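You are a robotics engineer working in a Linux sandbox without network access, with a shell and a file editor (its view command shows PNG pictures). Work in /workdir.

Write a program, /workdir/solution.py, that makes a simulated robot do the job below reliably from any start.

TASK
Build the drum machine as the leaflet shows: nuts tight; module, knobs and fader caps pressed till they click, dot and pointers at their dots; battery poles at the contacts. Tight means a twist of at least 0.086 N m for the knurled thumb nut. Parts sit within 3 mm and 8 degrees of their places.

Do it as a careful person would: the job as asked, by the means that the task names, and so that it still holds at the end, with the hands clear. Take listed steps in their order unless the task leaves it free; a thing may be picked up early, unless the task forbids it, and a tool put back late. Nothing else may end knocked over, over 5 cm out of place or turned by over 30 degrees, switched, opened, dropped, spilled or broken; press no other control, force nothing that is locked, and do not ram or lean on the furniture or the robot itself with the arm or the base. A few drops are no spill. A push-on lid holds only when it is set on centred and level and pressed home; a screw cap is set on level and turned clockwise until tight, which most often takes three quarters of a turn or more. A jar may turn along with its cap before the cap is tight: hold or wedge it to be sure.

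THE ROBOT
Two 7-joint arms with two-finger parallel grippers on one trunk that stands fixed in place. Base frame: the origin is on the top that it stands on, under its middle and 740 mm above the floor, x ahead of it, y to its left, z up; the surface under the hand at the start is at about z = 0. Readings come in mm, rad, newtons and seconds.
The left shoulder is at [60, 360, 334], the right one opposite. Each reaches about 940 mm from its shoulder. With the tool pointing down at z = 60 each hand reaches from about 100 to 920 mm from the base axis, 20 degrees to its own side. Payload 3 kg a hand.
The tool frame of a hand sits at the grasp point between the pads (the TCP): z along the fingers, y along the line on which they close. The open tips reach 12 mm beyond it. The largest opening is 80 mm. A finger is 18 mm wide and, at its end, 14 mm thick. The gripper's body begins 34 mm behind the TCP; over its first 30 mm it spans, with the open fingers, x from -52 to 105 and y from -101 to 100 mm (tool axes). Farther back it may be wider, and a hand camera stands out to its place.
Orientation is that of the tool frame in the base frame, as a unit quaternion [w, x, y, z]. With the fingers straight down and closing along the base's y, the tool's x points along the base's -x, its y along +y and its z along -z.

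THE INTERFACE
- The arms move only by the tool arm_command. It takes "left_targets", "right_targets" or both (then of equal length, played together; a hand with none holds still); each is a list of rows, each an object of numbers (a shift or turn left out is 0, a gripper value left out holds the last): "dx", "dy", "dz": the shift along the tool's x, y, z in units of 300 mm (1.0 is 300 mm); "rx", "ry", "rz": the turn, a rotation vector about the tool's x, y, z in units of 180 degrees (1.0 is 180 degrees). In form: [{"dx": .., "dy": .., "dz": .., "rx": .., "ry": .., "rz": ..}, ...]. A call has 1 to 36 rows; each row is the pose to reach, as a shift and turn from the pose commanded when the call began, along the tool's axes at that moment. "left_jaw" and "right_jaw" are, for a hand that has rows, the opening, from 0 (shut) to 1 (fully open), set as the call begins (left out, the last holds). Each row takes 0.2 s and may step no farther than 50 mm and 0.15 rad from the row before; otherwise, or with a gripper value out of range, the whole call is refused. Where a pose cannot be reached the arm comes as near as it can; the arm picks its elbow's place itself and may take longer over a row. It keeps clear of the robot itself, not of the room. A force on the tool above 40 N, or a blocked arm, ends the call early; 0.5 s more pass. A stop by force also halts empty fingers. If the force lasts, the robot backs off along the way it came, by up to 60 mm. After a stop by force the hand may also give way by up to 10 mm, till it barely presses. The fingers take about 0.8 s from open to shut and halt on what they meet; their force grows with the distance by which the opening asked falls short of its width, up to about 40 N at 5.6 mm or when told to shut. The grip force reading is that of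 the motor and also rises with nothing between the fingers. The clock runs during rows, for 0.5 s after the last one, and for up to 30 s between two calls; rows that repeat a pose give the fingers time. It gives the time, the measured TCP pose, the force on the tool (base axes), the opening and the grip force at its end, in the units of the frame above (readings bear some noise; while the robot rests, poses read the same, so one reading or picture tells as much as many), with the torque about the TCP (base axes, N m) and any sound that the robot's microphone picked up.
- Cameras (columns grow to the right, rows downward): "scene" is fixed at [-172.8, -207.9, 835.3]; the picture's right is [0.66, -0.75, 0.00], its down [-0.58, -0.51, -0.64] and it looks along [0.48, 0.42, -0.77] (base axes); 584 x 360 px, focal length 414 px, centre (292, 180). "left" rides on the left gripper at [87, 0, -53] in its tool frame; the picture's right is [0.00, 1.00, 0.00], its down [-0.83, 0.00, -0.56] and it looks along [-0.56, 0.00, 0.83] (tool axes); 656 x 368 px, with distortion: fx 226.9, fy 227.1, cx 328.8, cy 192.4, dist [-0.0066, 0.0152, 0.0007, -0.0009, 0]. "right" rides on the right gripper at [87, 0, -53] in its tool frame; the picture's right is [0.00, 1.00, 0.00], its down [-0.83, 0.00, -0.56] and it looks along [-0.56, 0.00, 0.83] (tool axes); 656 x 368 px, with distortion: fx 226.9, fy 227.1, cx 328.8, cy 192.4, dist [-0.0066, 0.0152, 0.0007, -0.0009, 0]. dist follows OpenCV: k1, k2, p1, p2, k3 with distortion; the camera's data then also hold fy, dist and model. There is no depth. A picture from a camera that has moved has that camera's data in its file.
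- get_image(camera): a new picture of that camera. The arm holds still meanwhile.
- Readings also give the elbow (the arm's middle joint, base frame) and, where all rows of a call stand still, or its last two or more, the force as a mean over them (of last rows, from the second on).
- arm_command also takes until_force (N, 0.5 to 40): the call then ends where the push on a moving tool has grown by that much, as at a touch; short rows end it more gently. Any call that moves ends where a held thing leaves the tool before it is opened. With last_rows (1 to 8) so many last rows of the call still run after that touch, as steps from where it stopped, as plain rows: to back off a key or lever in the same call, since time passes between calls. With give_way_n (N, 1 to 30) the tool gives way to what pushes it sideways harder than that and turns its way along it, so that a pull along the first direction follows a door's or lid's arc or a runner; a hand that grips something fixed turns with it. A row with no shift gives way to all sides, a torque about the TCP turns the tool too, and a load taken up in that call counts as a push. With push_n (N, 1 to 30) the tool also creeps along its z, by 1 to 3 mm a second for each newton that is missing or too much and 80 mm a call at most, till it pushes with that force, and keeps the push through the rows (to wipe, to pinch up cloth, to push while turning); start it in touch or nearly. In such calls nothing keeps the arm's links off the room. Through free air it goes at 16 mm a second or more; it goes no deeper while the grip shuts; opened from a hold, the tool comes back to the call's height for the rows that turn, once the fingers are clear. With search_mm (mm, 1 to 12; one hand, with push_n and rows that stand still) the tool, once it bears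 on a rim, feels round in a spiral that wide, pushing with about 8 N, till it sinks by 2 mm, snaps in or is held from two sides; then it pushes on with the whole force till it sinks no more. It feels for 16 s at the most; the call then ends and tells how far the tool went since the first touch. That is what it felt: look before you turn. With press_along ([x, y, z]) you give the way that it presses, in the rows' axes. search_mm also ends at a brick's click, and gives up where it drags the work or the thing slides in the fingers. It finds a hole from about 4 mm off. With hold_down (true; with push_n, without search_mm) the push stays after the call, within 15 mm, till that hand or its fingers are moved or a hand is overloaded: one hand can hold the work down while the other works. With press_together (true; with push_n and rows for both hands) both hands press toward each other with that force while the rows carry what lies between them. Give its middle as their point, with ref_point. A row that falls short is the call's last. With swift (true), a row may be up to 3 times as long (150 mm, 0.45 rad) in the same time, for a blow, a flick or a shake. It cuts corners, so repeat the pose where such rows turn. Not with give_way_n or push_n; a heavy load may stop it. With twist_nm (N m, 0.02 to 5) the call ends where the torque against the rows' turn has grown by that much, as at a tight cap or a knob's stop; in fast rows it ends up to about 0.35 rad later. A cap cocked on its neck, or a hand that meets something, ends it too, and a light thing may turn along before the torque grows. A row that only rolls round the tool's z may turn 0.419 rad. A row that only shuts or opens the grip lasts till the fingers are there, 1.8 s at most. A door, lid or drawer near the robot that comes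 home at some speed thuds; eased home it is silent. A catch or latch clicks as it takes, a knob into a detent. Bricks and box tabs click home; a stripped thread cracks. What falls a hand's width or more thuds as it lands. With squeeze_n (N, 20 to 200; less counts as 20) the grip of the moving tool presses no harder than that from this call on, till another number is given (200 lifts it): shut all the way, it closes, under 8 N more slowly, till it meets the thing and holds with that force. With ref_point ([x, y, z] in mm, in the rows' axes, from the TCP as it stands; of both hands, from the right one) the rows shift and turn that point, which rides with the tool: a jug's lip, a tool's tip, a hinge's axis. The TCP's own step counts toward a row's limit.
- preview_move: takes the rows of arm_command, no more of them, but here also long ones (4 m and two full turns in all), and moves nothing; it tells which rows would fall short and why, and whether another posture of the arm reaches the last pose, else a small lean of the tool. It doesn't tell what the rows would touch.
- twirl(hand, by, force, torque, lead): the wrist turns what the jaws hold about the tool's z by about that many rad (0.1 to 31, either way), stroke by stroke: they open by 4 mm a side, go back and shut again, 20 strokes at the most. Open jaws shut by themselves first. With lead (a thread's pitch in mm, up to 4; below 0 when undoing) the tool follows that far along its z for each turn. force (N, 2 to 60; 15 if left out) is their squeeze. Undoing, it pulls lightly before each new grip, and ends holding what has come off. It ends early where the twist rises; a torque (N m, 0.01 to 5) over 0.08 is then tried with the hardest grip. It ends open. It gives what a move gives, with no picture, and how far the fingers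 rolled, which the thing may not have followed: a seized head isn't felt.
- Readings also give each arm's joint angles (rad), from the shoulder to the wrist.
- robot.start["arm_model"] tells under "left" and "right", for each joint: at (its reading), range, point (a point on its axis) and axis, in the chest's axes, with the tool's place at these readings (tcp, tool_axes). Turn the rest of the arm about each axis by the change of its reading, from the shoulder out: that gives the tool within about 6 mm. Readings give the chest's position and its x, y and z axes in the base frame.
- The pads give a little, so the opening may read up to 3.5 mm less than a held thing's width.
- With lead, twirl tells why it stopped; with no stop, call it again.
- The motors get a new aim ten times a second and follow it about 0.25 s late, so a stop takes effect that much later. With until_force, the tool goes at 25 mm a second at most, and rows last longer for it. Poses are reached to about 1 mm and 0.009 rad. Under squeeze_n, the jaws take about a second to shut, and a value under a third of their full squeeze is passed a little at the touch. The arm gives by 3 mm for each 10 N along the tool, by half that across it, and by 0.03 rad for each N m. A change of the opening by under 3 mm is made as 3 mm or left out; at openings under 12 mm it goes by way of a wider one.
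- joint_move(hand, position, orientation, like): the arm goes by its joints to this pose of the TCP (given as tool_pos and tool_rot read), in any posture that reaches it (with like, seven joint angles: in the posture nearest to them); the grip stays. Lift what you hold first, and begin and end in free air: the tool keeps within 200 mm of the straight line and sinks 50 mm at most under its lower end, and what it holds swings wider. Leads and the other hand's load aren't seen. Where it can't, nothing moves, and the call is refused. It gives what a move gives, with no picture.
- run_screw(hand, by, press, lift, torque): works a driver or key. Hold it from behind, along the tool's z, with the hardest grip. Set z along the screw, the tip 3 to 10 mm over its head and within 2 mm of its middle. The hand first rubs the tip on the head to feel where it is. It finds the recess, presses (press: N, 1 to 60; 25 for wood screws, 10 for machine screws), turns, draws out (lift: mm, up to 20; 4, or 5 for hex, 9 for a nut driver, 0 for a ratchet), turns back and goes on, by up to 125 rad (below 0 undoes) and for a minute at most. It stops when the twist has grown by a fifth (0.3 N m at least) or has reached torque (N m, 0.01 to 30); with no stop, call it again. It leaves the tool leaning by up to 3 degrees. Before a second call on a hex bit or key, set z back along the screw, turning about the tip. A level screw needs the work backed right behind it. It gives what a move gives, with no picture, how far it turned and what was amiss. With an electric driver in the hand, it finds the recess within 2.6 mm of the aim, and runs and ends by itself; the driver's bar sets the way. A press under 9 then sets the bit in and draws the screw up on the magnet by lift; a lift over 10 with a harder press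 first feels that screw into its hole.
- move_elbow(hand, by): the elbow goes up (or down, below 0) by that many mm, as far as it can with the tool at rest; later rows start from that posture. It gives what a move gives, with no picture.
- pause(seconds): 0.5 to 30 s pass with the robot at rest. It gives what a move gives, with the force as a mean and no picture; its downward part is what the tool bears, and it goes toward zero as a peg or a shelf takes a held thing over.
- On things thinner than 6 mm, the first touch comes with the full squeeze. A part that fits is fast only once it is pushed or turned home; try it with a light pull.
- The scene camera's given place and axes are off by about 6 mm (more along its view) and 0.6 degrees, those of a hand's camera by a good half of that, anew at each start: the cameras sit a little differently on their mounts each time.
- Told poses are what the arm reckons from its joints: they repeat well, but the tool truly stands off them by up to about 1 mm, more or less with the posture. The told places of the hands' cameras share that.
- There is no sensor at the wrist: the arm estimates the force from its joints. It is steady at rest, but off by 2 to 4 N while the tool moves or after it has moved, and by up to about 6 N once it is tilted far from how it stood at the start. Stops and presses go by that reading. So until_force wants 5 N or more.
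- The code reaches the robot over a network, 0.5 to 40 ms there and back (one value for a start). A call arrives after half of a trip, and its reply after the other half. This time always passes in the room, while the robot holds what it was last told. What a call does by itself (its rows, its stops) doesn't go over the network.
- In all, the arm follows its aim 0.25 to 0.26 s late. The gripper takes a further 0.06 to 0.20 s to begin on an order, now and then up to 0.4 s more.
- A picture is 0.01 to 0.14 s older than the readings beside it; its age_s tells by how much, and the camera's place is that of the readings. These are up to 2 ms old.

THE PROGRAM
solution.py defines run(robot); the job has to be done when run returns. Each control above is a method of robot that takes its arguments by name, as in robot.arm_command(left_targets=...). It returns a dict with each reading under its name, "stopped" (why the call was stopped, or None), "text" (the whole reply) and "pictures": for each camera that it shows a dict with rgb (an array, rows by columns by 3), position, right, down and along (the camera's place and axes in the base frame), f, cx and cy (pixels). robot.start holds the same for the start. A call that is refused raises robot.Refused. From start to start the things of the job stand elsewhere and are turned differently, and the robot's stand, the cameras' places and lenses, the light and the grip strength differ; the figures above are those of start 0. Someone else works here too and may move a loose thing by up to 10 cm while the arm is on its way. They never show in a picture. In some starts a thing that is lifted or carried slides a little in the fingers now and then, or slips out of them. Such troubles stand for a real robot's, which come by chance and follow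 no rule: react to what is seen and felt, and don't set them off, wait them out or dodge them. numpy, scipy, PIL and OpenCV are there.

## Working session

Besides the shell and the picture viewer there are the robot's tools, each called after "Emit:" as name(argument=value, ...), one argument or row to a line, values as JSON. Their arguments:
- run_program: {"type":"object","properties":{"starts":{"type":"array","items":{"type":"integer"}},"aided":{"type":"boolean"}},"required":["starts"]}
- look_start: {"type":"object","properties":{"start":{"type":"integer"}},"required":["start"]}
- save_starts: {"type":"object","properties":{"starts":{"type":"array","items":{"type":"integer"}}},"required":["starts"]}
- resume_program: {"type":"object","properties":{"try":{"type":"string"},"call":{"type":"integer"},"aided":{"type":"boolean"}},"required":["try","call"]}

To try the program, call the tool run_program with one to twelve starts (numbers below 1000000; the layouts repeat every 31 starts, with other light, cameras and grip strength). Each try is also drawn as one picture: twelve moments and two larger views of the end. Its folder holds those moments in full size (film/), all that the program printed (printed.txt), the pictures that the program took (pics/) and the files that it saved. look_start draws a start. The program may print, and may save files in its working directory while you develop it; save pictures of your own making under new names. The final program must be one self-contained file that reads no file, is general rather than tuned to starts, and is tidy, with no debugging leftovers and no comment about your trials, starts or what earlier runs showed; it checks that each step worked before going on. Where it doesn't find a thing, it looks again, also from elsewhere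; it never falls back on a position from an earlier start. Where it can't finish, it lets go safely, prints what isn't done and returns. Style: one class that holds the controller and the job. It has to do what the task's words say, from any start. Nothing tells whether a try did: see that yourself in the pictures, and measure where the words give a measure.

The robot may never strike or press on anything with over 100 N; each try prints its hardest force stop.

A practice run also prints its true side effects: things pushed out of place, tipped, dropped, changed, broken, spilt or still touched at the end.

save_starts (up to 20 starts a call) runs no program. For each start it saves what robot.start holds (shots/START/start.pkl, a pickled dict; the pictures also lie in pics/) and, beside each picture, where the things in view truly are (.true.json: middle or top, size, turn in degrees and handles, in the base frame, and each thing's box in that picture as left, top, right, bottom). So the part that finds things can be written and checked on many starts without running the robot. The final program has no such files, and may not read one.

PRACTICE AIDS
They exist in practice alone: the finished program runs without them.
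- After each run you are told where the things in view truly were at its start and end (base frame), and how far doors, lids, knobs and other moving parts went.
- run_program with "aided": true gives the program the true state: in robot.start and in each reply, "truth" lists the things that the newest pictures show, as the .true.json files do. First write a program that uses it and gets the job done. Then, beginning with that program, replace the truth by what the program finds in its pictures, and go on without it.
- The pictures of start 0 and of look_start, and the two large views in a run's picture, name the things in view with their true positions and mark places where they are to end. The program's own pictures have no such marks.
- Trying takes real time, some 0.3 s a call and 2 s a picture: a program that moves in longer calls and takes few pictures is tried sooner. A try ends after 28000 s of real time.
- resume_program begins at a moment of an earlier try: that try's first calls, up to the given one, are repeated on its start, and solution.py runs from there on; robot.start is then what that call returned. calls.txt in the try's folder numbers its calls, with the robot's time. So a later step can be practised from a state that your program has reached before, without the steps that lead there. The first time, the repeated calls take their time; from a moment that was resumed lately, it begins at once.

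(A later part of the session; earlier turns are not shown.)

```bash
cd /workdir; wc -l src/*; cat src/5*.py
```

```text
   182 src/00_head.py
    69 src/10_geom.py
    80 src/20_kin.py
    75 src/25_room.py
    68 src/30_motion.py
   255 src/35_travel.py
   164 src/40_vision.py
    61 src/45_case.py
   249 src/48_find.py
    91 src/50_survey.py
   210 src/55_plan.py
   171 src/60_watch.py
   198 src/65_handle.py
   155 src/68_stray.py
   219 src/70_job.py
     4 src/99_run.py
  2251 total

    # ------------------------------------------------------------------ survey

    def _rise(self):
        """Takes both hands from where they start to a height that clears all that stands about."""
        for hand in HANDS:
            x, _, z = self.aim[hand][:3, 3]
            self._line(hand, self._shifted(self.aim[hand], x=min(0, 590 - x), z=max(0, 370 - z)), rest=0)

    def _take_over(self, hand, point):
        """Gets the other arm out of the way of work at a point."""
        self._park(self._other(hand), point)

    def _survey(self):
        """Maps the room, finds the kit and calibrates both cameras."""
        self._rise()
        views = []
        for hand in HANDS:
            self._take_over(hand, np.array([320.0, 60.0]))
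            own = list(filter(None, [self._look(hand, x, y) for x, y in SURVEY_SPOTS[hand]]))
            if not own:
                raise self.Trouble(f"the {hand} camera cannot get over the table")
            self.table_tint[hand] = self._table_tone(own)
            views += own
        self.case = self._find_large("case", views)
        if not self.case:
            raise self.Trouble("the case is not to be seen")
        self._carve(views)
        for hand in reversed(HANDS):
            self._calibrate(hand, [view for view in views if view.camera == hand])
        self.loose = list(filter(None, [self._find_large("plate", views)]))
        for part in self._parts_in(views):
            if sum(self._sort(part) == self._sort(other) for other in self.loose) < STOCK[self._sort(part)]:
                self.loose.append(part)
        self.solid[:] = True
        self._carve(views)

    def _calibrate(self, hand, views):
        """Finds how a hand's camera sits on its mount, from several sides of the empty case.

        The board is found in each picture by itself first; then one mount has to explain them all.
        """
        def misses(values):
            placed = self._apply(self._twisted(self.case.pose, values[:3] @ ON_TABLE), points)
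            return np.concatenate([values[3:] * np.repeat([0.1, 1.0], 3)]
                                  + [(self._project(view, placed, values[3:]) - pixels).ravel()
                                     for view, pixels in seen])

        views = [view for view in views if self._showing(view, self.case.pose) > 0.4]
        views += self._circle([hand], self.case.pose, 3)
        shots = [self._case_shots(view)[0] for view in views]
        ways = list(zip(np.eye(3), (range(-20, 21, 2), range(-20, 21, 2), range(-12, 13, 6))))
        fits = [self._fit([shot], self._hunt([shot], self.case.pose, ways), np.eye(6), (5, 3, 2, 2), stiffness=0.1)
                for shot in shots]
        points = self._board_edges()[::8, :3]
        seen = [(view, self._project(view, self._apply(fit.pose, points)))
                for view, fit in zip(views, fits) if fit.share > 0.65]
        rough = least_squares(misses, np.zeros(9), loss="soft_l1").x
        fit = self._fit(shots, self._twisted(self.case.pose, rough[:3] @ ON_TABLE), ON_TABLE, (3, 2, 2), rough[3:])
        if len(seen) < 3 or fit.share < 0.65:
            raise self.Trouble(f"the {hand} camera's pictures of the case do not agree")
        self.case.pose, self.mount[hand] = fit.pose, fit.mount

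    def _circle(self, hands, pose, count):
        """Close pictures of a place on the table, from sides that lie far apart."""
        goals = []
        for hand, yaw, (x, y) in product(hands, range(0, 360, 45), [(0, 0), (70, 0), (-70, 0), (0, 70), (0, -70)]):
            goal = self._reach(hand, [pose @ self._down(x, y, 115, yaw)], near=self._joints(hand),
                               other_joints=self._rest_posture(self._other(hand), pose[:3, 3]))
            if goal:
                goal.cost += np.hypot(x, y) / 100 + 2 * (hand in self.parked) + max(SWING_GAP - goal.gap, 0) / 4
                goals.append(goal)
        views = []
        for _ in range(min(count + 3, len(goals))):
            goal, *goals = sorted(goals, key=lambda goal: goal.cost)
            with suppress(self.Trouble):
                views.append(self._view_from(goal))
            if len(views) == count:
                break
            for other in goals:
                other.cost += 1.5 * (1 + goal.pose[:3, 0] @ other.pose[:3, 0]) ** 2 + 2 * (other.hand != goal.hand)
        if not views:
            raise self.Trouble("no camera can get close enough")
        return views

    def _view_from(self, goal):
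        """Takes a hand to a goal and gives its camera's picture from there, once it is at rest."""
        self._take_over(goal.hand, goal.pose[:3, 3])
        self._travel(goal)
        self._play(goal.hand, [self.aim[goal.hand]])
        return self._snap(goal.hand)

    # ------------------------------------------------------------------ plans

    def _grip(self, kind, yaw):
        """An upright tool pose on a part, in the part's frame."""
        return self._down(*(HANDLE if kind == "plate" else (0.0, 0.0)), HANDLING[kind].tips + TIP, yaw)

    @staticmethod
    def _span(kind, grip):
        """The width of a part between the fingers."""
        length, width = SOLIDS[kind][kind == "plate"][:2]
        length = BATTERY_LENGTH if kind == "battery" else length
        return np.abs(grip[:2, 1]) @ [length, width] if width else length

    def _dip(self, hand, pose, foot, opening, ignore, near=None, slack=0.0):
        """The goal from which a hand goes straight down to a pose, where its part's foot is that high."""
        for top in (CARRY_HEIGHT, LOW_CARRY_HEIGHT):
            poses = [self._raised(pose, share * (top - foot)) for share in (0.0, 0.5, 1.0)]
            goal = self._reach(hand, poses, opening, ignore=ignore, near=near, slack=slack,
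                               other_joints=self._rest_posture(self._other(hand), pose[:3, 3]))
            if goal or np.linalg.norm(pose[:2, 3] - self.arms[hand].shoulder[:2]) > 300:
                return goal
        return None

    def _raised(self, pose, height):
        """A tool pose drawn up by some height, and back a little if the tool leans."""
        return self._shifted(pose, *(-height * pose[:2, 2]), height)

    def _pick(self, hand, part, grip, opening, ignore=(), slack=0.0):
        """The goal from which a hand can take a part in some grip, or None."""
        foot = min(part.pose[2, 3], self._outline(part.kind, part.pose)[:, 2].min())
        pick = self._dip(hand, part.pose @ grip, foot, opening, [*self._under(part), *ignore],
                         self._joints(hand), slack)
        if pick:
            vars(pick).update(part=part, grip=grip, opening=opening)
        return pick

    def _bites(self, part):
        """Tool poses all round a part in which the fingers get a hold on it, squarely or not.

        They come with their stance (yaw, lean, roll), the part's half width in them and a cost.
        """
        main = 2 if not SOLIDS[part.kind][0][1] else np.abs(part.pose[2, :3]).argmin()
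        square = np.degrees(np.arctan2(*part.pose[1::-1, main]))
        table = np.array(list(product(square + np.arange(0, 360, 15), LEANS, (0, -10, 10, -20, 20),
                                      (0, -6, 6, -12, 12, -18, 18), (3, 0, -2.5, -5))))
        stances, along, depth = table[:, :3], table[:, 3:4], table[:, 4:]
        poses = np.tile(np.eye(4), (len(table), 1, 1))
        poses[:, :3, :3] = Rotation.from_euler("ZYX", stances, degrees=True).as_matrix() @ POINTING_DOWN[:3, :3]
        poses[:, :3, 3] = self._middle(part) + along * poses[:, :3, 0] + (depth - TIP) * poses[:, :3, 2]
        skin = np.vstack([self._along(self._ring(length, width, x, y, z), 2.5)[:, :3]
                          for length, width, foot, top, x, y, _ in SOLIDS[part.kind][part.kind == "plate":]
                          for z in np.linspace(foot, top, 2 + int((top - foot) / 3))])
        x, y, z = np.moveaxis(np.float32(self._apply(part.pose, skin) - poses[:, None, :3, 3])
                              @ np.float32(poses[:, :3, :3]), 2, 0)
        between, gripped = (np.abs(x) < 10) & (z < TIP + 1), (np.abs(x) < 7.5) & (z < TIP - 2)
        halves = np.array([(side * y * between).max(1) for side in (-1, 1)])
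        touching = np.min([(gripped & (side * y > half[:, None] - 1)).sum(1) for side, half in zip((-1, 1), halves)], 0)
        costs = (8 / np.sqrt(touching + 0.1) + np.ptp(halves, axis=0) / 2
                 + np.abs(table[:, 1:4]) @ [1 / 20, 1 / 6, 1 / 10])
        good = (touching >= 2) & (halves.min(0) > 4.5)
        return poses[good], stances[good], halves.max(0)[good], costs[good]

    def _pinches(self, part):
        """The best hold on a part in each stance that leaves the hand room.

        If these are few, the hand may come down beside the part, and sweep it in as it shuts.
        """
        centred, stances, halves, costs = self._bites(part)
        pinches = {}
        for room, aside in ((GRIP_ROOM, 0), (3.5, 0), (17, 12), (17, -12), (29, 24), (29, -24)):
            if aside and len(pinches) > 40:
                break
            poses = centred.copy()
            poses[:, :2, 3] += aside * poses[:, :2, 1]
            gaps = self._pinch_gaps(part, poses, halves, room)
            for index in np.flatnonzero((gaps > 0) & (halves + room <= FULL_OPENING / 2)):
                stance = tuple(stances[index])
                pinch = SimpleNamespace(
                    grip=np.linalg.inv(part.pose) @ poses[index], lean=stance[1], opening=2 * (halves[index] + room),
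                    cost=costs[index] + np.sqrt(abs(room - GRIP_ROOM)) + max(4 - gaps[index] / 3, 0))
                pinches[stance] = self._cheapest([pinch, pinches.get(stance)])
        return list(pinches.values())

    def _pinch_gaps(self, part, poses, halves, room):
        """For tool poses on a part of some half widths, by how much the open hand has more room than it needs."""
        def placed(points, spreads=np.zeros(1)):
            spread = points[:, :3] + spreads[:, None, None] * np.sign(points[:, 1:2]) * [0, 1, 0]
            return poses[:, None, :3, 3] + spread @ np.swapaxes(poses[:, :3, :3], 1, 2)

        fingers = np.vstack([FINGER_SPHERES, FINGER_SPHERES * [1, -1, 1, 1]])
        middles = np.concatenate([placed(HAND_SPHERES), placed(fingers, halves + room)], 1)
        radii = np.r_[HAND_SPHERES[:, 3], fingers[:, 3]]
        bases = np.vstack([self._base_spheres(hand) for hand in HANDS])
        gaps = np.minimum.reduce([self._room_gap(middles, radii, self._under(part)) - ROOM_GAP,
                                  self._gap(middles, radii, bases) - self.berth,
                                  (middles[..., 2] - radii)[:, :len(HAND_SPHERES)].min(1) - 2 - ROOM_GAP])
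        swept = placed(self._finger_points(room), halves)
        free = (gaps > 0) & (swept[..., 2].min(1) > 1.5)
        things = [other for other in self.loose
                  if self._apart(other, part) < 80 and (other is not part or part.kind == "plate")]
        things += [self._thing("works", None, self.case.pose), *self._fitted()] * self._aloft(part)
        for thing in things:
            free[free] = self._distance(thing, swept[free]).min(1, initial=np.inf) > 1.2
        return gaps * free

    @staticmethod
    def _finger_points(room):
        """Points, in the frame of a shut tool, that fill the fingers and the room that they take to open a little."""
        return np.array([(x, side * y, z) for z, half, thick in ((TIP, 9, FINGER), (-5, 9, 15), (-22, 11, 27))
                         for x in np.linspace(-half, half, 4)
                         for side in (-1, 1) for y in np.linspace(1.5, room + thick, 6)])

    def _reachable(self, part, pinches, count):
        """Picks for the cheapest of some pinches that an arm can reach, till there are so many."""
        picks = []
        for pinch in sorted(pinches, key=lambda pinch: pinch.cost):
            for pick in filter(None, (self._pick(hand, part, pinch.grip, pinch.opening) for hand in HANDS)):
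                pick.pinch, pick.cost = pinch, pick.cost + pinch.cost
                picks.append(pick)
            if sum(pick.cost < FLIP + pinch.cost for pick in picks) >= count:
                break
        return sorted(picks, key=lambda pick: pick.cost)[:count]

    def _crowding(self, step, grip):
        """By how much higher a pad is let go from some grip, as a finger comes over the pad beside it."""
        offsets = [np.subtract(other.seat, step.seat) for other in self.done if other.kind == step.kind == "pad"]
        return max([0.0] + [(49 - abs(offset @ grip[:3, 1])) / 2
                            for offset in offsets if abs(offset @ grip[:3, 0]) < 10])

    def _seatings(self, hand, step):
        """The ways in which a hand can bring a part to a step's seat: the one that it holds, or any."""
        way, held = HANDLING[step.kind], self.held[hand]
        if held:
            grips = [self._pose(yaw=turn) @ np.linalg.inv(held.pose) for turn in range(0, 360, way.turn)]
        else:
            grips = [self._grip(step.kind, yaw) for yaw in way.grips]
        seatings = []
        for grip in grips:
            seating = self._dip(hand, self._seat(step) @ grip, step.seat[2], self._span(step.kind, grip) + way.free,
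                                [self.case], *((self._joints(hand), SLACK) if held else ()))
            if seating and step.kind == "nut":
                back, on = self._stroke(hand, seating.joints,
                                        self._rest_posture(self._other(hand), seating.pose[:3, 3]))
                seating.cost += (400 / (back + on) - on / 400
                                 if back + on >= (50 if held else 60) and on >= 25 else np.inf)
                seating.cost += FLIP * (abs(seating.joints[4]) > 1.5)
            if seating and np.isfinite(seating.cost):
                seating.cost += 6 * (self._crowding(step, grip) > 2)
                seating.grip, seating.yaw = grip, round(self._yaw(grip))
                seatings.append(seating)
        return seatings

    def _stroke(self, hand, joints, other_joints=None):
        """By how many degrees a hand in some posture can roll anticlockwise and clockwise."""
        rolls = np.arange(-260, 261, 5)
        sweep = joints + np.outer(np.radians(rolls), np.eye(7)[6])
        robot, room, _ = self._gaps(hand, sweep, 30.0, ignore=[self.case], other_joints=other_joints)
        limits = self.arms[hand].limits[6]
        clear = ((robot > np.minimum(self.berth + 4, robot[rolls == 0] - 1)) & (room > 8)
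                 & (np.abs(sweep[:, 6] - limits.mean()) < np.ptp(limits) / 2 - 0.55))
        stretches = ndimage.label(clear | (rolls == 0))[0]
        window = rolls[stretches == stretches[rolls == 0]]
        return -window[0], window[-1]

    def _plan(self, parts, step, seatings, ignore=()):
        """The cheapest way to take one of some parts straight to a step's seat, or None."""
        way = HANDLING[step.kind]
        plans = []
        for hand, part, yaw in product(HANDS, parts, way.grips):
            fitting = [seating for seating in seatings[hand] if (seating.yaw - yaw) % way.turn == 0]
            grip = self._grip(step.kind, yaw)
            pick = fitting and self._pick(hand, part, grip, self._span(step.kind, grip) + 2 * GRIP_ROOM, ignore)
            plans += [SimpleNamespace(pick=pick, seating=seating, spot=None,
                                      cost=pick.cost + seating.cost + 0.3 * np.abs(pick.joints - seating.joints).sum()
                                      + (hand in self.parked) - part.measured) for seating in fitting if pick]
        return self._cheapest(plans)

    def _spots(self, part, yaw, hands):
        """Free places on the table for a part, the handiest first for some hands."""
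        places = np.array(list(product(range(140, 560, 20), range(-600, 701, 20), [0.0])))
        outline = self._outline(part.kind, self._pose(yaw=yaw)) * [1, 1, 0]
        points = places[:, None] + np.vstack([outline, outline / 2, outline[:1] * 0]) + [0, 0, 3]
        radii = np.zeros(points.shape[1])
        bases = np.vstack([self._base_spheres(hand) for hand in HANDS])
        room = np.minimum(self._room_gap(points, radii, [part]), self._gap(points, radii, bases))
        cost = (np.linalg.norm(places - part.pose[:3, 3], axis=1)
                - (6 if part.astray else 3) * np.minimum(room, 60 + 70 * part.astray))
        for hand in HANDS:
            reach = np.linalg.norm(places[:, :2] - self.arms[hand].shoulder[:2], axis=1)
            cost += 3 * np.maximum(320 - reach, (reach - 730) * (hand in hands)).clip(0)
        cost += 3 * np.maximum(220 - np.linalg.norm(places, axis=1), 0)
        cost[room < (8 if part.kind == "plate" else 28)] = np.inf
        return [self._pose(*places[index], yaw) for index in np.argsort(cost)[:30:5] if np.isfinite(cost[index])]

    def _relay_plan(self, parts, step, seatings):
        """A way to set one of some parts down where it can be taken straight to a step's seat, or None."""
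        picks = [pick for part in parts for pick in self._reachable(part, self._pinches(part), 6)]
        finisher = self._cheapest(seatings["left"] + seatings["right"]).hand
        for pick, turn in product(sorted(picks, key=lambda pick: pick.cost)[:6], (0, 30, -30, 90, -90, 180)):
            relays = []
            for spot in self._spots(pick.part, self._yaw(pick.part.pose) + turn, (pick.hand, finisher)):
                drop = self._dip(pick.hand, spot @ pick.grip, 0.0, pick.opening, [pick.part], pick.joints)
                plan = drop and self._plan([self._thing(*self._sort(step), spot)], step, seatings, [pick.part])
                if plan:
                    relays.append(SimpleNamespace(pick=pick, spot=spot, cost=pick.cost + drop.cost + plan.cost
                                                  + 0.3 * np.abs(drop.joints - pick.joints).sum()))
            if relays:
                return self._cheapest(relays)
        return None
```

View /workdir/runs/053_start357/film.png

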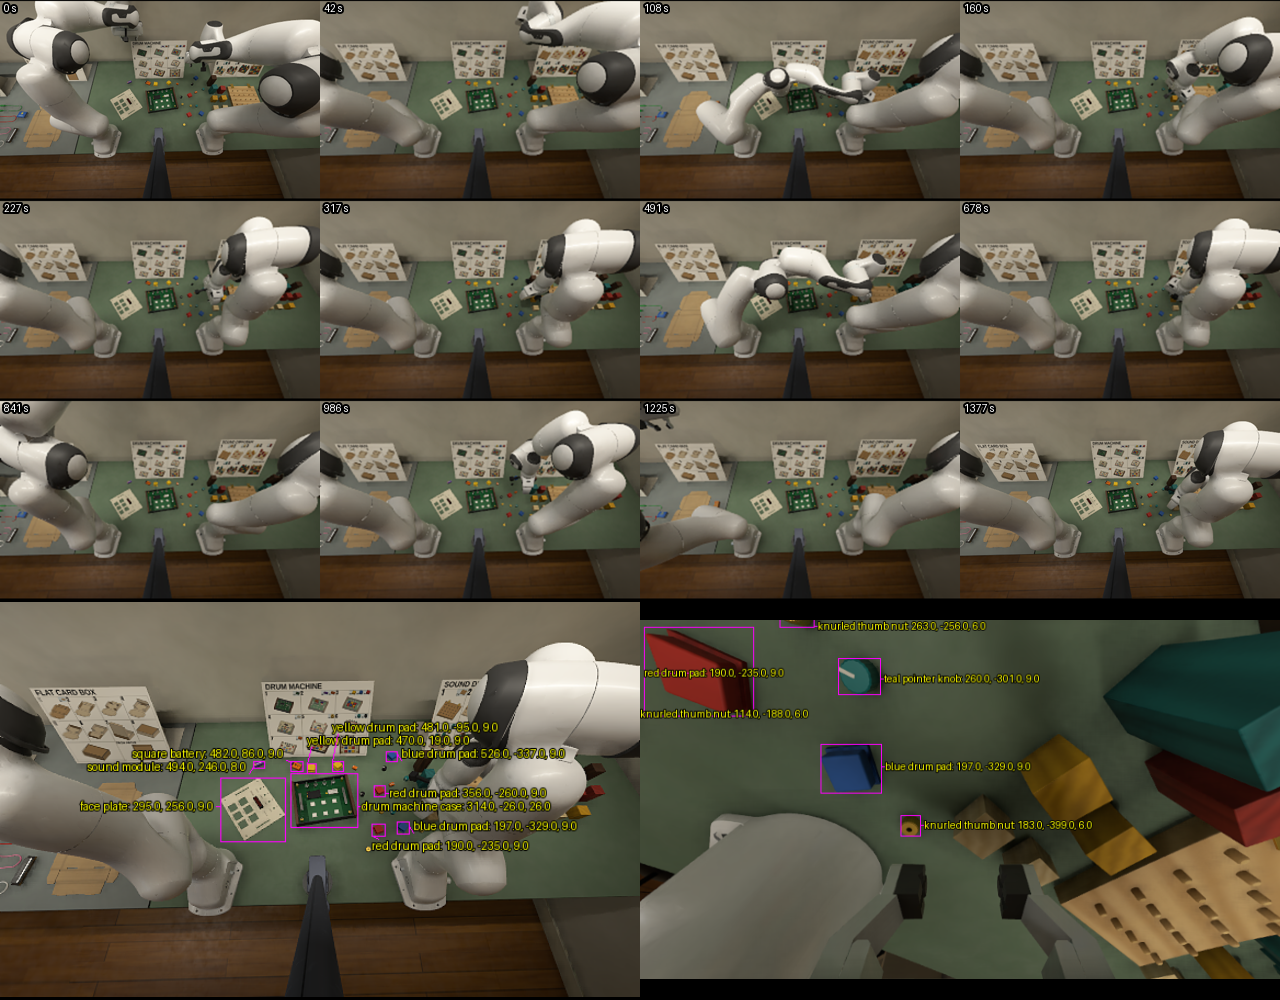

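```bash
cd /workdir; cat src/00_head.py src/25_room.py src/35_travel.py
```

```text
"""Builds the drum machine kit with two arms, from their cameras and force readings alone.

Lengths are in mm, joint angles in rad and yaws in degrees. A pose is a 4x4 matrix in the base
frame. The case's frame lies on the table under its middle, with x along the row of knobs and y
toward them; a part's frame lies under its middle and is parallel to the case's once it is fitted.
"""
from contextlib import contextmanager, suppress
from itertools import product
from types import SimpleNamespace

import cv2
import numpy as np
from scipy import ndimage
from scipy.optimize import least_squares
from scipy.sparse.csgraph import shortest_path
from scipy.spatial.transform import Rotation

HANDS = ("left", "right")
POINTING_DOWN = np.diag([-1.0, 1.0, -1.0, 1.0])
ON_TABLE = np.eye(6)[[0, 1, 5]]     # the twists that a standing thing can make
TIP = 12.0          # finger tips beyond the tool's origin
FINGER = 14.0       # thickness of a finger at its end
FULL_OPENING = 80.0
CAMERA = np.array([87.0, 0.0, -53.0])
GAMMA = 2.2         # of the pictures
SURVEY_HEIGHT = 440.0
SURVEY_SPOTS = {"left": [(230, 650), (440, 640), (650, 520), (650, 190), (400, 270), (170, 160)],
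                "right": [(170, -140), (390, -60), (650, -120), (650, -430), (440, -400), (270, -520)]}

ROOM_GAP = 2.5      # least room to other things where a hand works
WAY_GAP = 15.0      # and on its way there
ROBOT_GAP = 20.0    # least room to the robot's own body, to begin with
SWING_GAP = 55.0    # and what a move by the joints needs
SLACK = 1.5         # by which a move that has been planned may get tighter before it is given up
GRIP_ROOM = 6.0     # between each open finger and the part that it is to take
CARRY_HEIGHT = 75.0     # of a carried part's foot: over all of the kit
LOW_CARRY_HEIGHT = 62.0     # close to its own shoulder, a hand cannot lift higher
PLATE_HEIGHT = 137.0    # of the tool that carries the plate
SURE = 0.45         # the share of a model's edges that a picture has to show
UPRIGHT = 0.72      # and that of a small part's top, if it stands the right way up
FLIP = 8.0          # the cost of a posture with the wrist turned over; an easy one costs about 1
ATTEMPTS = 30       # at each step of the job

# The arm stretched upright, from the shoulder: elbow, wrist from the elbow, tool from the wrist.
UPPER_ARM = np.array([82.5, 0.0, 316.0])
FOREARM = np.array([-82.5, 0.0, 384.0])
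WRIST = np.array([-88.0, 0.0, 207.0])

# Spheres that cover an arm and its hand, as (link, x, y, z, radius). Link 2 is placed from the
# shoulder, 3 from the elbow, 4 and 5 from the wrist and 6 is the tool's frame.
ARM_SPHERES = np.array(
    [(0, 0, y, 0, 58) for y in (-62, 62)] + [(2, 0, 0, z, 60) for z in (110, 210)]
    + [(2, 82, y, 316, 58) for y in (-50, 50)] + [(3, -82, 0, z, 58) for z in (80, 150)]
    + [(4, 0, 55, -120, 42), (4, 0, 62, -10, 52), (5, 0, 0, 0, 52)]
    + [(6, 0, 0, -240, 48), (6, 0, 0, -185, 48), (6, 0, 0, -130, 53)]
    + [(6, 0, y, -66, 32) for y in (-72, -36, 0, 36, 72)]
    + [(6, 0, y, z, 16) for y in (-87, 87) for z in (-48, -85)]
    + [(6, -42, y, z, 15) for y in (-10, 10) for z in (-55, -75)] + [(6, 55, 0, -70, 20), (6, 92, 0, -66, 21)], float)
HAND_SPHERES = ARM_SPHERES[ARM_SPHERES[:, 0] == 6, 1:]
# Those of a shut finger, as (x, y, z, radius) in the tool's frame.
FINGER_SPHERES = np.array([(-4, 7, 5, 7.5), (4, 7, 5, 7.5), (0, 9, -7, 10), (0, 14, -22, 14)], float)
# The camera's post between the arms.
POST_SPHERES = np.array([(0, 0, 0, 53), (0, 0, 40, 46)]
                        + [(x, y, 91, 16) for x in range(-123, 58, 18) for y in (-14, 14)]
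                        + [(-0.255 * z, 0, 100 + z, 22) for z in range(0, 900, 30)], float)

# The map of the room: its corner, cell size and extent, and the heights at which it is carved.
MAP_CORNER = np.array([-100.0, -1000.0])
MAP_CELL = 5.0
MAP_SHAPE = (200, 420)
MAP_LEVELS = np.r_[0:130:10, 140:300:20].astype(float)
LEAFLET_LEAN = 27.0

# The kit, in the case's frame.
SWITCHES = [(x, y) for y in (-18.0, -64.0) for x in (-43.0, 0.0, 43.0)]
STUDS = [(-92.0, 75.0), (92.0, -75.0), (92.0, 75.0), (-92.0, -75.0)]
SHAFTS = [(x, 68.0) for x in (-54.0, -18.0, 18.0, 54.0)]
STEMS = [(-87.0, -13.0), (87.0, 12.0)]
SOCKET = (46.0, 29.0)
HOLDER = (-33.3, 29.0)
HANDLE = (0.0, 29.0)

# The job in the leaflet's order: each part's kind and colour, and where its foot is to be.
STEPS = [SimpleNamespace(kind=kind, colour=colour, seat=(*place, height)) for kind, colours, places, height in [
    ("module", ["purple"], [SOCKET], 17.2),
    ("battery", ["orange"], [HOLDER], 18.0),
    ("pad", ["blue", "yellow", "red", "red", "blue", "yellow"], SWITCHES, 28.0),
    ("plate", ["cream"], [(0.0, 0.0)], 36.0),
    ("nut", ["yellow"] * 4, STUDS, 39.0),
    ("knob", ["black", "teal", "black", "teal"], SHAFTS, 40.0),
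    ("cap", ["orange"] * 2, STEMS, 40.0)] for colour, place in zip(colours, places)]

# How the parts are handled. tips: height of the finger tips over the foot. grips: yaws of the tool
# on the part. turn: degrees by which the part may sit turned. entry, rest: height of the foot where
# the part meets its seat, and where it is let go or pressed. push: newtons that make it click.
# free: by how much the jaws open to let go of it.
HANDLING = {kind: SimpleNamespace(tips=tips, grips=grips, turn=turn, entry=entry, rest=rest, push=push, free=free)
            for kind, tips, grips, turn, entry, rest, push, free in [
                ("module", 7.5, (0, 180), 360, 24.0, 18.2, 24, 5.0),
                ("battery", 10.0, (0, 180), 360, 28.0, 18.0, 0, 3.8),
                ("pad", 11.0, (0, 90, 180, 270), 90, 36.0, 33.5, 0, 5.0),
                ("plate", 5.5, (0, 180), 360, 52.0, 36.0, 0, 8.0),
                ("nut", 3.0, range(0, 360, 30), 30, 47.0, 43.5, 0, 9.0),
                ("knob", 5.0, (35, 50, 130, 145, 215, 230, 310, 325), 360, 52.0, 41.3, 24, 6.0),
                ("cap", 3.0, (0, 90, 180, 270), 180, 49.0, 40.9, 14, 8.0)]}
FREE_RUN = 2400.0       # degrees that a nut may run down its stud before it bears
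NUT_TORQUE = 0.13       # N m, half as much again as a tight nut needs
PITCH = 0.8

LEANS = (-34, -27, -20, -12, 0, 15, 30, 48)   # of the tool, to take a part that is hard to get at or to tip one over

# Solids as (length, width, foot, top, x, y, radius of the edges); a width of 0 makes a cylinder.
# Of the case, only the cheeks are fitted to pictures; "works" is all of it, for the fingers.
SOLIDS = {
    "pad": [(30.0, 30.0, 0.0, 17.6, 0, 0, 1.5), (34.0, 34.0, 0.0, 2.5, 0, 0, 0.3)],
    "nut": [(17.4, 0, 0.0, 12.0, 0, 0, 1.0)],
    "knob": [(18.3, 0, 0.0, 16.8, 0, 0, 1.0)],
    "cap": [(20.0, 13.0, 0.0, 14.0, 0, 0, 1.0)],
    "module": [(39.7, 17.6, 5.5, 15.1, 0, 0, 0.7)],
    "battery": [(45.6, 25.6, 0.0, 17.1, 2.6, 0, 2.0)],
    "plate": [(207.7, 179.9, 0.0, 3.1, 0, 0, 0.0), (55.8, 17.8, 3.1, 17.7, *HANDLE, 0.0)],
    "case": [(11.6, 185.5, 0.0, 38.7, x, 0, 1.5) for x in (-111.2, 111.2)],
    "works": [(length, width, 0.0, top, x, y, 0.0) for length, width, top, places in [
        (234, 186, 13, [(0, 0)]), (12, 186, 39, [(-111, 0), (111, 0)]), (234, 6, 36, [(0, -90), (0, 90)]),
        (131, 88, 28, [(0, -43.5)]), (16, 16, 31, SWITCHES), (56, 33, 25, [HOLDER]), (38, 18, 22, [SOCKET]),
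        (10, 72, 33, [(-87, 0), (87, 0)]), (3, 6, 49, STEMS), (15, 0, 31, SHAFTS), (6, 0, 52, SHAFTS),
        (7, 0, 47, STUDS)] for x, y in places],
}
# Colours beside the table's own, as (least hue, greatest hue, least saturation); see _tint.
COLOURS = {"red": (-12, 14, 0.7), "orange": (-55, 10, 0.3), "yellow": (-88, -51, 0.27), "blue": (95, 135, 0.35),
           "teal": (140, 181, 0.22), "purple": (45, 80, 0.33), "cream": (5, 55, 0.1)}
SHADOW_CAST = np.array([0.33, -0.94])   # the way in which the table's red and blue shift in shadows
# The small parts: how many there are of each, and by how many degrees each can turn and look the same.
STOCK = {("module", "purple"): 1, ("battery", "orange"): 1, ("pad", "red"): 2, ("pad", "blue"): 2,
         ("pad", "yellow"): 2, ("nut", "yellow"): 4, ("knob", "black"): 2, ("knob", "teal"): 2, ("cap", "orange"): 2}
SYMMETRY = {"pad": 90, "cap": 180, "module": 180, "battery": 180, "nut": 0, "knob": 0}
# The marks on the parts' tops, as (length, width, x, y, z), with the colour channel that shows
# each best and whether it is brighter (1) or darker (-1) there than the part.
MARKS = {kind: SimpleNamespace(shape=shape, channel=channel, sign=sign) for kind, shape, channel, sign in [
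    ("module", (7.8, 0, -13.35, 0.0, 15.1), 1, 1),
    ("battery", (10.5, 25.0, -14.15, 0.0, 17.1), 0, -1),
    ("nut", (5.0, 0, 0.0, 0.0, 12.0), 0, -1),
    ("knob", (2.8, 10.0, 0.0, 5.0, 17.2), 0, 1),
    ("cap", (18.4, 2.0, 0.0, 0.0, 14.1), 2, 1)]}
BATTERY_LENGTH = 48.4   # with its poles
# The case with all that it may come to hold.
BULK = {"case": [(234.0, 186.0, 0.0, 39.0, 0, 0, 0.0), (202.0, 168.0, 39.0, 54.0, 0, 0, 0.0),
                 (127.0, 19.0, 54.0, 57.0, 0, 68.0, 0.0)]}


class DrumMachineBuilder:
    """The controller of the two arms and the assembly job."""

    class Trouble(Exception):
        """A step did not work out."""

    def __init__(self, robot):
        self.robot = robot
        self.state = robot.start
        self.arms = {hand: self._read_arm(hand) for hand in HANDS}
        self.aim = {hand: self._tool(hand) for hand in HANDS}
        self.mount = {hand: np.zeros(6) for hand in HANDS}
        self.held = dict.fromkeys(HANDS)
        self.lost = None
        self.barred = []
        self.leeway = 0.0
        self.berth = ROBOT_GAP
        self.gauged = None
        self.parked = set()
        self.clicked = False
        self.placed = None
        self.shaken = False
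        self.run = 0.0
        self.misgivings = 0
        self.table_tint = {}
        self.case = None
        self.loose = []
        self.steps = list(STEPS)
        self.done = []
        self.wall = 700.0
        self.solid = np.ones((len(MAP_LEVELS), *MAP_SHAPE), bool)
        self.distances = np.zeros(self.solid.shape, np.float32)

    # ------------------------------------------------------------------ room to move in

    def _spheres(self, hand, joints, opening=FULL_OPENING, load=None):
        """Middles and radii of the spheres that cover an arm, its fingers and points of a load."""
        chain = self._chain(hand, joints)
        fingers = FINGER_SPHERES + [0, opening / 2, 0, 0]
        extra = [fingers, fingers * [1, -1, 1, 1]] + ([] if load is None else [np.c_[load, np.ones(len(load))]])
        model = np.vstack([ARM_SPHERES, np.insert(np.vstack(extra), 0, 6, axis=1)])
        link = model[:, 0].astype(int)
        shoulder = np.broadcast_to(self.arms[hand].shoulder, chain.elbow.shape)
        origins = np.stack([shoulder] * 3 + [chain.elbow, chain.wrist, chain.wrist, chain.tool[:, :3, 3]], 1)
        turns = np.stack(chain.links, 1)
        return origins[:, link] + np.einsum("nsij,sj->nsi", turns[:, link], model[:, 1:4]), model[:, 4]

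    def _base_spheres(self, hand):
        x, y, _ = self.arms[hand].shoulder
        return np.array([(x - 75, y, 40, 85), (x, y, 20, 87), (x, y, 60, 85), (x, y, 100, 81), (x, y, 140, 81),
                         (x, y, 180, 80), (x, y, 240, 64), (x, y, 300, 62)], float)

    @staticmethod
    def _gap(middles, radii, others):
        """For each row of spheres, the least distance to some other spheres."""
        squares = ((middles ** 2).sum(2)[..., None] - 2 * middles @ others[:, :3].T + (others[:, :3] ** 2).sum(1))
        return (np.sqrt(np.maximum(squares, 0)) - radii[:, None] - others[:, 3]).min((1, 2))

    def _robot_gap(self, hand, middles, radii, other_joints=None):
        """How far an arm stays from the other one and from its own base."""
        other = self._other(hand)
        theirs, sizes = self._spheres(other, self._joints(other) if other_joints is None else other_joints)
        rest = np.vstack([np.c_[theirs[0], sizes], self._base_spheres(other)])
        own = np.vstack([self._base_spheres(hand)] + [np.c_[middles[:1, :2].mean(1), [[62.0]]]])
        upper = np.linalg.norm(middles[:, 8:, None] - middles[:, None, :3], axis=3) - radii[8:, None] - radii[:3]
        return np.minimum.reduce([self._gap(middles, radii, rest), self._gap(middles[:, 8:], radii[8:], own),
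                                  upper.min((1, 2))])

    def _room_gap(self, middles, radii, ignore=()):
        """How far spheres stay from the wall, the post, what the map holds and the things of the kit."""
        gap = np.minimum((self.wall - middles[..., 0] - radii).min(1), self._gap(middles, radii, POST_SPHERES))
        cells = np.round((middles[..., :2] - MAP_CORNER) / MAP_CELL).astype(int)
        cells = np.clip(cells, 0, np.array(MAP_SHAPE) - 1)
        above = np.maximum(middles[..., 2] - MAP_LEVELS[:, None, None] - 10, 0)
        mapped = np.hypot(self.distances[:, cells[..., 0], cells[..., 1]], above).min(0)
        gap = np.minimum(gap, (mapped - radii).min(1) + self.leeway)
        low = middles[..., 2].min(0) - radii < 110
        if low.any():
            for thing in self._things():
                if not any(thing is other for other in ignore):
                    gap = np.minimum(gap, (self._distance(thing, middles[:, low]) - radii[low]).min(1))
        return gap

    def _gaps(self, hand, joints, opening, load=None, ignore=(), other_joints=None):
        """For rows of joint angles, an arm's gaps to the robot and to the room, and each sphere's to the table."""
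        middles, radii = self._spheres(hand, joints, opening, load)
        return (self._robot_gap(hand, middles, radii, other_joints), self._room_gap(middles[:, 4:], radii[4:], ignore),
                middles[..., 2] - radii)

    def _distance(self, thing, points):
        """Distances of points from a thing, below zero inside it."""
        local = (points - thing.pose[:3, 3]) @ thing.pose[:3, :3]
        least = np.inf
        for length, width, foot, top, x, y, _ in BULK.get(thing.kind, SOLIDS[thing.kind]):
            off = np.abs(local - [x, y, (foot + top) / 2])
            if not width:
                off[..., 0], off[..., 1] = np.linalg.norm(off[..., :2], axis=-1), -length
            out = off - [length / 2, width / 2, (top - foot) / 2]
            least = np.minimum(least, np.linalg.norm(np.maximum(out, 0), axis=-1) + np.minimum(out.max(-1), 0))
        return least

    def _things(self):
        return self.loose + ([self.case] if self.case else [])

    @staticmethod
    def _other(hand):
        return HANDS[hand == "left"]

    # ------------------------------------------------------------------ postures and routes

    def _reach(self, hand, poses, opening=FULL_OPENING, load=None, ignore=(), other_joints=None, near=None, slack=0.0):
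        """The best posture in which a hand can go straight through some poses, or None.

        It is given for the last pose, with a cost for strain, tight room and the way from near.
        """
        if any(goal.hand == hand and (np.abs(self._between(goal.pose, poses[-1])) < [25, 25, 50, 10, 10, 10]).all()
               for goal in self.barred):
            return None
        joints = self._solve(hand, poses[0])
        joints = joints[(np.abs(joints[:, 2]) < 1.8) & (joints[:, 1] > -0.9)]
        if not len(joints):
            return None
        joints = joints[np.argsort(self._strain(hand, joints))]
        joints = np.vstack([joints[:2], joints[2::min(1 + len(joints) // 60, 4)]])[:60]
        cost = FLIP * (np.abs(joints[:, 4]) > 1.5)
        for index, pose in enumerate(poses):
            if index:
                options = self._solve(hand, pose)
                if not len(options):
                    return None
                apart = np.abs(joints[:, None] - options).sum(2)
                joints, apart = options[apart.argmin(1)], apart.min(1)
                cost = np.where(apart < 1.3, cost + 6 * np.maximum(apart - 0.6, 0), np.inf)
            robot, room, heights = self._gaps(hand, joints, opening, load, ignore, other_joints)
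            room = np.minimum(room, heights[:, :len(ARM_SPHERES)].min(1) - 2)
            cost += (self._strain(hand, joints) + 4 * np.maximum(1 - robot / (SWING_GAP + 20), 0) ** 2
                     + 3 * np.maximum(1 - room / 15, 0) ** 2 + 0.3 * np.maximum(ROBOT_GAP + 14 - robot, 0)) / len(poses)
            cost[(robot < self.berth - 2 * slack) | (room < ROOM_GAP - slack)] = np.inf
            if not np.isfinite(cost).any():
                return None
        if near is not None:
            cost += 0.08 * np.abs(joints - near).sum(1)
        best = cost.argmin()
        return SimpleNamespace(cost=cost[best], joints=joints[best], gap=robot[best], pose=poses[-1], hand=hand)

    @staticmethod
    def _cheapest(options):
        return min((option for option in options if option), key=lambda option: option.cost, default=None)

    def _carried(self, hand):
        """The hand's opening, and points in its frame that outline what it holds."""
        held = self.held[hand]
        return self.state[hand + "_width"], held and self._outline(held.thing.kind, held.pose)

    def _outline(self, kind, pose):
        rings = [self._ring(length, width or length, x, y, z)
                 for length, width, foot, top, x, y, _ in SOLIDS[kind]
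                 for z in ((foot,) if kind == "plate" else (foot, top))]
        return self._apply(pose, np.vstack([self._along(ring, 25.0)[:, :3] for ring in rings] + rings))

    def _leg(self, hand, start, end):
        """The least gaps, to the robot and to the room, on the straight way between two postures."""
        ends = self._chain(hand, [start, end]).tool[:, :3, 3]
        count = int(max(np.abs(end - start).max() / 0.07, np.linalg.norm(ends[1] - ends[0]) / 14, 1)) + 2
        joints = np.linspace(start, end, count)
        gaps = self._gaps(hand, joints, *self._carried(hand))
        robot, room, heights = map(np.min, gaps)
        tools = self._chain(hand, joints).tool
        astray = np.linalg.norm(tools[:, :3, 3] - np.linspace(*ends, count), axis=1).max()
        tame = astray < 150 and tools[:, 2, 3].min() > ends[:, 2].min() - 30 and tools[:, 2, 2].max() < -0.6
        tame &= robot > SWING_GAP or abs(end[4] - start[4]) < 0.9
        return SimpleNamespace(robot=robot, room=min(room, heights - 5), tame=tame,
                               tools=tools, joints=joints, gaps=gaps[0])

    def _stopovers(self, hand, start, end, count):
        """Postures with the tool down, scattered along the way between two others."""
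        random = np.random.default_rng(count)
        ends = self._chain(hand, [start, end]).tool[:, :2, 3]
        found = []
        for share in np.clip(random.uniform(-0.25, 1.25, count), 0, 1):
            scatter = random.uniform(0, count / 200)
            joints = start + share * (end - start)
            tool = self._chain(hand, joints).tool[0]
            place = tool[:2, 3] + random.uniform() * ([1 - share, share] @ ends - tool[:2, 3])
            x, y, yaw = [*place, self._yaw(tool)] + scatter * random.normal(0, [130, 130, 40])
            height = max(tool[2, 3], 2 * CARRY_HEIGHT * random.uniform(0.6, 1.0)) + 300 * random.uniform() ** 2
            found += self._nearest(hand, self._down(x, y, min(height, 600), yaw),
                                   joints + scatter * random.normal(0, 0.4, 7))
        return found

    def _nearest(self, hand, pose, joints):
        """The posture for a pose that is most like another, in a list that is empty if there is none."""
        options = self._solve(hand, pose)
        return list(options[np.argsort(np.abs(options - joints).sum(1) + 0.3 * self._strain(hand, options))[:1]])

    def _exits(self, hand, joints):
        """Postures a little way off from one, and those by which a wrist that is turned over turns back."""
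        tool = self._chain(hand, joints).tool[0]
        found = [near for x, y, z in product((-70, 0, 70), (-70, 0, 70), (0, 45))
                 for near in self._nearest(hand, self._shifted(tool, x, y, z), joints)]
        if abs(joints[4]) > 1.2:
            toward = np.arctan2(*(tool[:2, 3] - self.arms[hand].shoulder[:2])[::-1])
            middle = self.arms[hand].limits[6].mean()
            found += [(toward + turn, 0.1, 0.0, 2.5, np.sign(joints[4]) * 2.75 * share, 0.54 - 1.08 * share,
                       last + (middle - last) * (1 - share) / 2)
                      for turn in (-1.0, -0.5, 0.0, 0.5, 1.0) for share in (0.0, 0.5, 1.0)
                      for last in (joints[6], middle)]
        return found

    def _roomy(self, hand, postures):
        """Those of some postures that have room about them."""
        postures = np.reshape(postures, (-1, 7))
        robot, room, _ = self._gaps(hand, postures, *self._carried(hand))
        return postures[(robot > self.berth + 15) & (room > WAY_GAP)]

    def _route(self, hand, goal):
        """The quickest chain of postures to a goal whose legs are all clear, as those legs."""
        start = self._joints(hand)
        ends = [self._leg(hand, joints, joints) for joints in (start, goal)]
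        nodes = np.array([start, goal])
        legs = {}
        for count, longest in ((0, np.inf), (50, np.inf), (200, 1.5), (300, 1.2)):
            if count:
                exits = self._exits(hand, start) + self._exits(hand, goal) if len(nodes) == 2 else []
                nodes = np.vstack([nodes, self._roomy(hand, exits + self._stopovers(hand, start, goal, count))])
            places = self._chain(hand, nodes).tool[:, :3, 3]
            spans = np.abs(nodes[:, None] - nodes).max(2)
            costs = 1.0 + spans + 0.002 * np.linalg.norm(places[:, None] - places, axis=2)
            costs[(spans > longest) | (np.abs(nodes[:, None, 4] - nodes[:, 4]) > (1.6 if count else 3.5))] = np.inf
            for _ in range(1 + count):
                before = shortest_path(costs, indices=0, return_predecessors=True)[1]
                if before[1] < 0:
                    break
                chain = [1]
                while chain[0]:
                    chain.insert(0, before[chain[0]])
                pairs = list(zip(chain, chain[1:]))
                for pair in pairs:
                    leg = legs[pair] = legs.get(pair) or self._leg(hand, *nodes[list(pair)])
                    tight = [ends[node] for node in pair if node < 2]
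                    if (not leg.tame or leg.room < min([WAY_GAP] + [end.room - 1.5 for end in tight])
                            or leg.robot < min([self.berth + 12] + [end.robot - 3 for end in tight])):
                        costs[pair] = np.inf
                if all(np.isfinite(costs[pair]) for pair in pairs):
                    return [legs[pair] for pair in pairs]
        raise self.Trouble(f"the {hand} hand has no clear way")

    def _travel(self, goal):
        """Takes a hand to a goal as _reach gives it. The plate may swing down in the fingers, so it stays higher."""
        hand = goal.hand
        stops = [goal]
        if self.held[hand] and self.held[hand].thing.kind == "plate":
            stops = self._above(hand, self._joints(hand)) + (self._above(hand, goal.joints) or stops)
        with self._trying(hand, goal.pose):
            for stop in stops:
                route = self._route(hand, stop.joints)
                route[-1].tools[-1] = stop.pose
                self.parked.discard(hand)
                for leg in route:
                    self._cover(hand, leg)

    def _above(self, hand, joints):
        """The goal at the plate's height over a posture, in a list that is empty if there is none or no need."""
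        pose = self._chain(hand, joints).tool[0]
        rise = PLATE_HEIGHT - pose[2, 3]
        pose = self._shifted(pose, z=rise)
        return [SimpleNamespace(joints=near, pose=pose) for near in self._nearest(hand, pose, joints)
                if rise > 5 and np.abs(near - joints).max() < 0.5 and len(self._roomy(hand, near))]

    @contextmanager
    def _trying(self, hand, pose):
        """Bars a hand from a pose if what it tries there does not work out."""
        try:
            yield
        except self.Trouble:
            self.barred += [] if self.lost else [SimpleNamespace(hand=hand, pose=pose)]
            raise

    def _cover(self, hand, leg):
        """Goes along a leg: by the joints, as far at a time as the robot takes on, and close to the robot by rows."""
        def first(flags, since):
            return since + np.argmax(np.r_[flags[since:], True])

        clear, reached, last = leg.gaps > SWING_GAP, 0, len(leg.gaps) - 1
        while reached < last:
            ahead, shortest = first(~clear, reached) - 1, min(last, 3)
            while ahead - reached >= shortest and not self._swing(hand, leg.tools[ahead], leg.joints[ahead]):
                ahead = (reached + ahead) // 2
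            if ahead - reached < shortest:
                ahead = min(first(clear, reached + 5), last)
                self._follow(hand, leg.tools[reached + 1:ahead + 1])
            reached = ahead

    def _follow(self, hand, poses):
        """Goes by rows along a dense trail of poses."""
        rows = [self.aim[hand]]
        for pose, after in zip(poses, poses[1:]):
            step = self._between(rows[-1], after)
            if np.linalg.norm(step[:3]) > 40 or np.linalg.norm(step[3:]) > 8:
                rows.append(pose)
        rows += list(poses[-1:])
        rows = [self._twisted(start, self._between(start, end) * share) for start, end in zip(rows, rows[1:])
                for share in ((0.5, 1.0) if np.linalg.norm(self._between(start, end)[3:]) > 8 else (1.0,))]
        for first in range(0, len(rows), 18):
            self._play(hand, rows[first:first + 18])
            self._expect_at(hand, rows[first:first + 18][-1])

    def _expect_at(self, hand, pose):
        miss = self._between(self._tool(hand), pose)
        if self.state["stopped"] or np.linalg.norm(miss[:3]) > 6 or np.linalg.norm(miss[3:]) > 4:
            raise self.Trouble(f"the {hand} hand did not arrive: {self.state['stopped'] or 'it fell short'}")

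    def _back_off(self, hand):
        """Takes a hand that is close to the robot a little way off, by the roomiest way that the robot allows."""
        tried = []
        for _ in range(4):
            joints = self._joints(hand)
            here = self._leg(hand, joints, joints)
            legs = [self._leg(hand, joints, near) for near in self._exits(hand, joints)
                    if here.robot < SWING_GAP and np.abs(near - joints).max() < 0.7]
            legs = [leg for leg in legs if leg.room > min(WAY_GAP, here.room - 1.5) and leg.robot > here.robot - 3
                    and leg.gaps[-1] > here.robot + 10
                    and all(np.linalg.norm(leg.tools[-1][:2, 3] - end) > 75 for end in tried)]
            if not legs:
                return
            way = max(legs, key=lambda leg: leg.gaps[-1]).tools[1:]
            tried.append(way[-1][:2, 3])
            try:
                return self._follow(hand, way)
            except self.Trouble:
                if self.lost or "would meet" not in self.state["text"]:
                    raise

    def _rest_posture(self, hand, point):
        """A posture up and out of the way, with the shoulder's slim side turned to a point."""
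        arm = self.arms[hand]
        toward = np.arctan2(*(point[:2] - arm.shoulder[:2])[::-1])
        turn = arm.side * np.clip(arm.side * toward, -1.7, 0.3)
        outward = arm.side * 0.95 - turn
        return np.array([turn, -0.12, outward, 1.1, 0.0, 2.04 + 0.12 * np.cos(outward), 0.0])

    def _park(self, hand, point):
        if hand in self.parked and np.linalg.norm(point[:2] - self.arms[hand].shoulder[:2]) > 480:
            return
        joints = self._rest_posture(hand, point)
        if np.abs(joints - self._joints(hand)).max() > 0.15:
            if hand in self.parked:
                self._back_off(self._other(hand))
            self._travel(SimpleNamespace(hand=hand, joints=joints, pose=self._chain(hand, joints).tool[0]))
        self.parked.add(hand)

    def _look(self, hand, x, y, height=SURVEY_HEIGHT):
        """A picture from about straight above a point, or None if the camera cannot get there."""
        poses = [self._down(0, 0, 0, yaw, pitch) for yaw in range(0, 360, 30) for pitch in (30, 10)]
        poses = [self._shifted(pose, *([x, y, height] - pose[:3, :3] @ CAMERA)) for pose in poses]
        for pitched in (poses[::2], poses[1::2]):
            goal = self._cheapest(self._reach(hand, [pose], *self._carried(hand), near=self._joints(hand))
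                                  for pose in pitched)
            if goal:
                self._travel(goal)
                return self._snap(hand)
        return None
```

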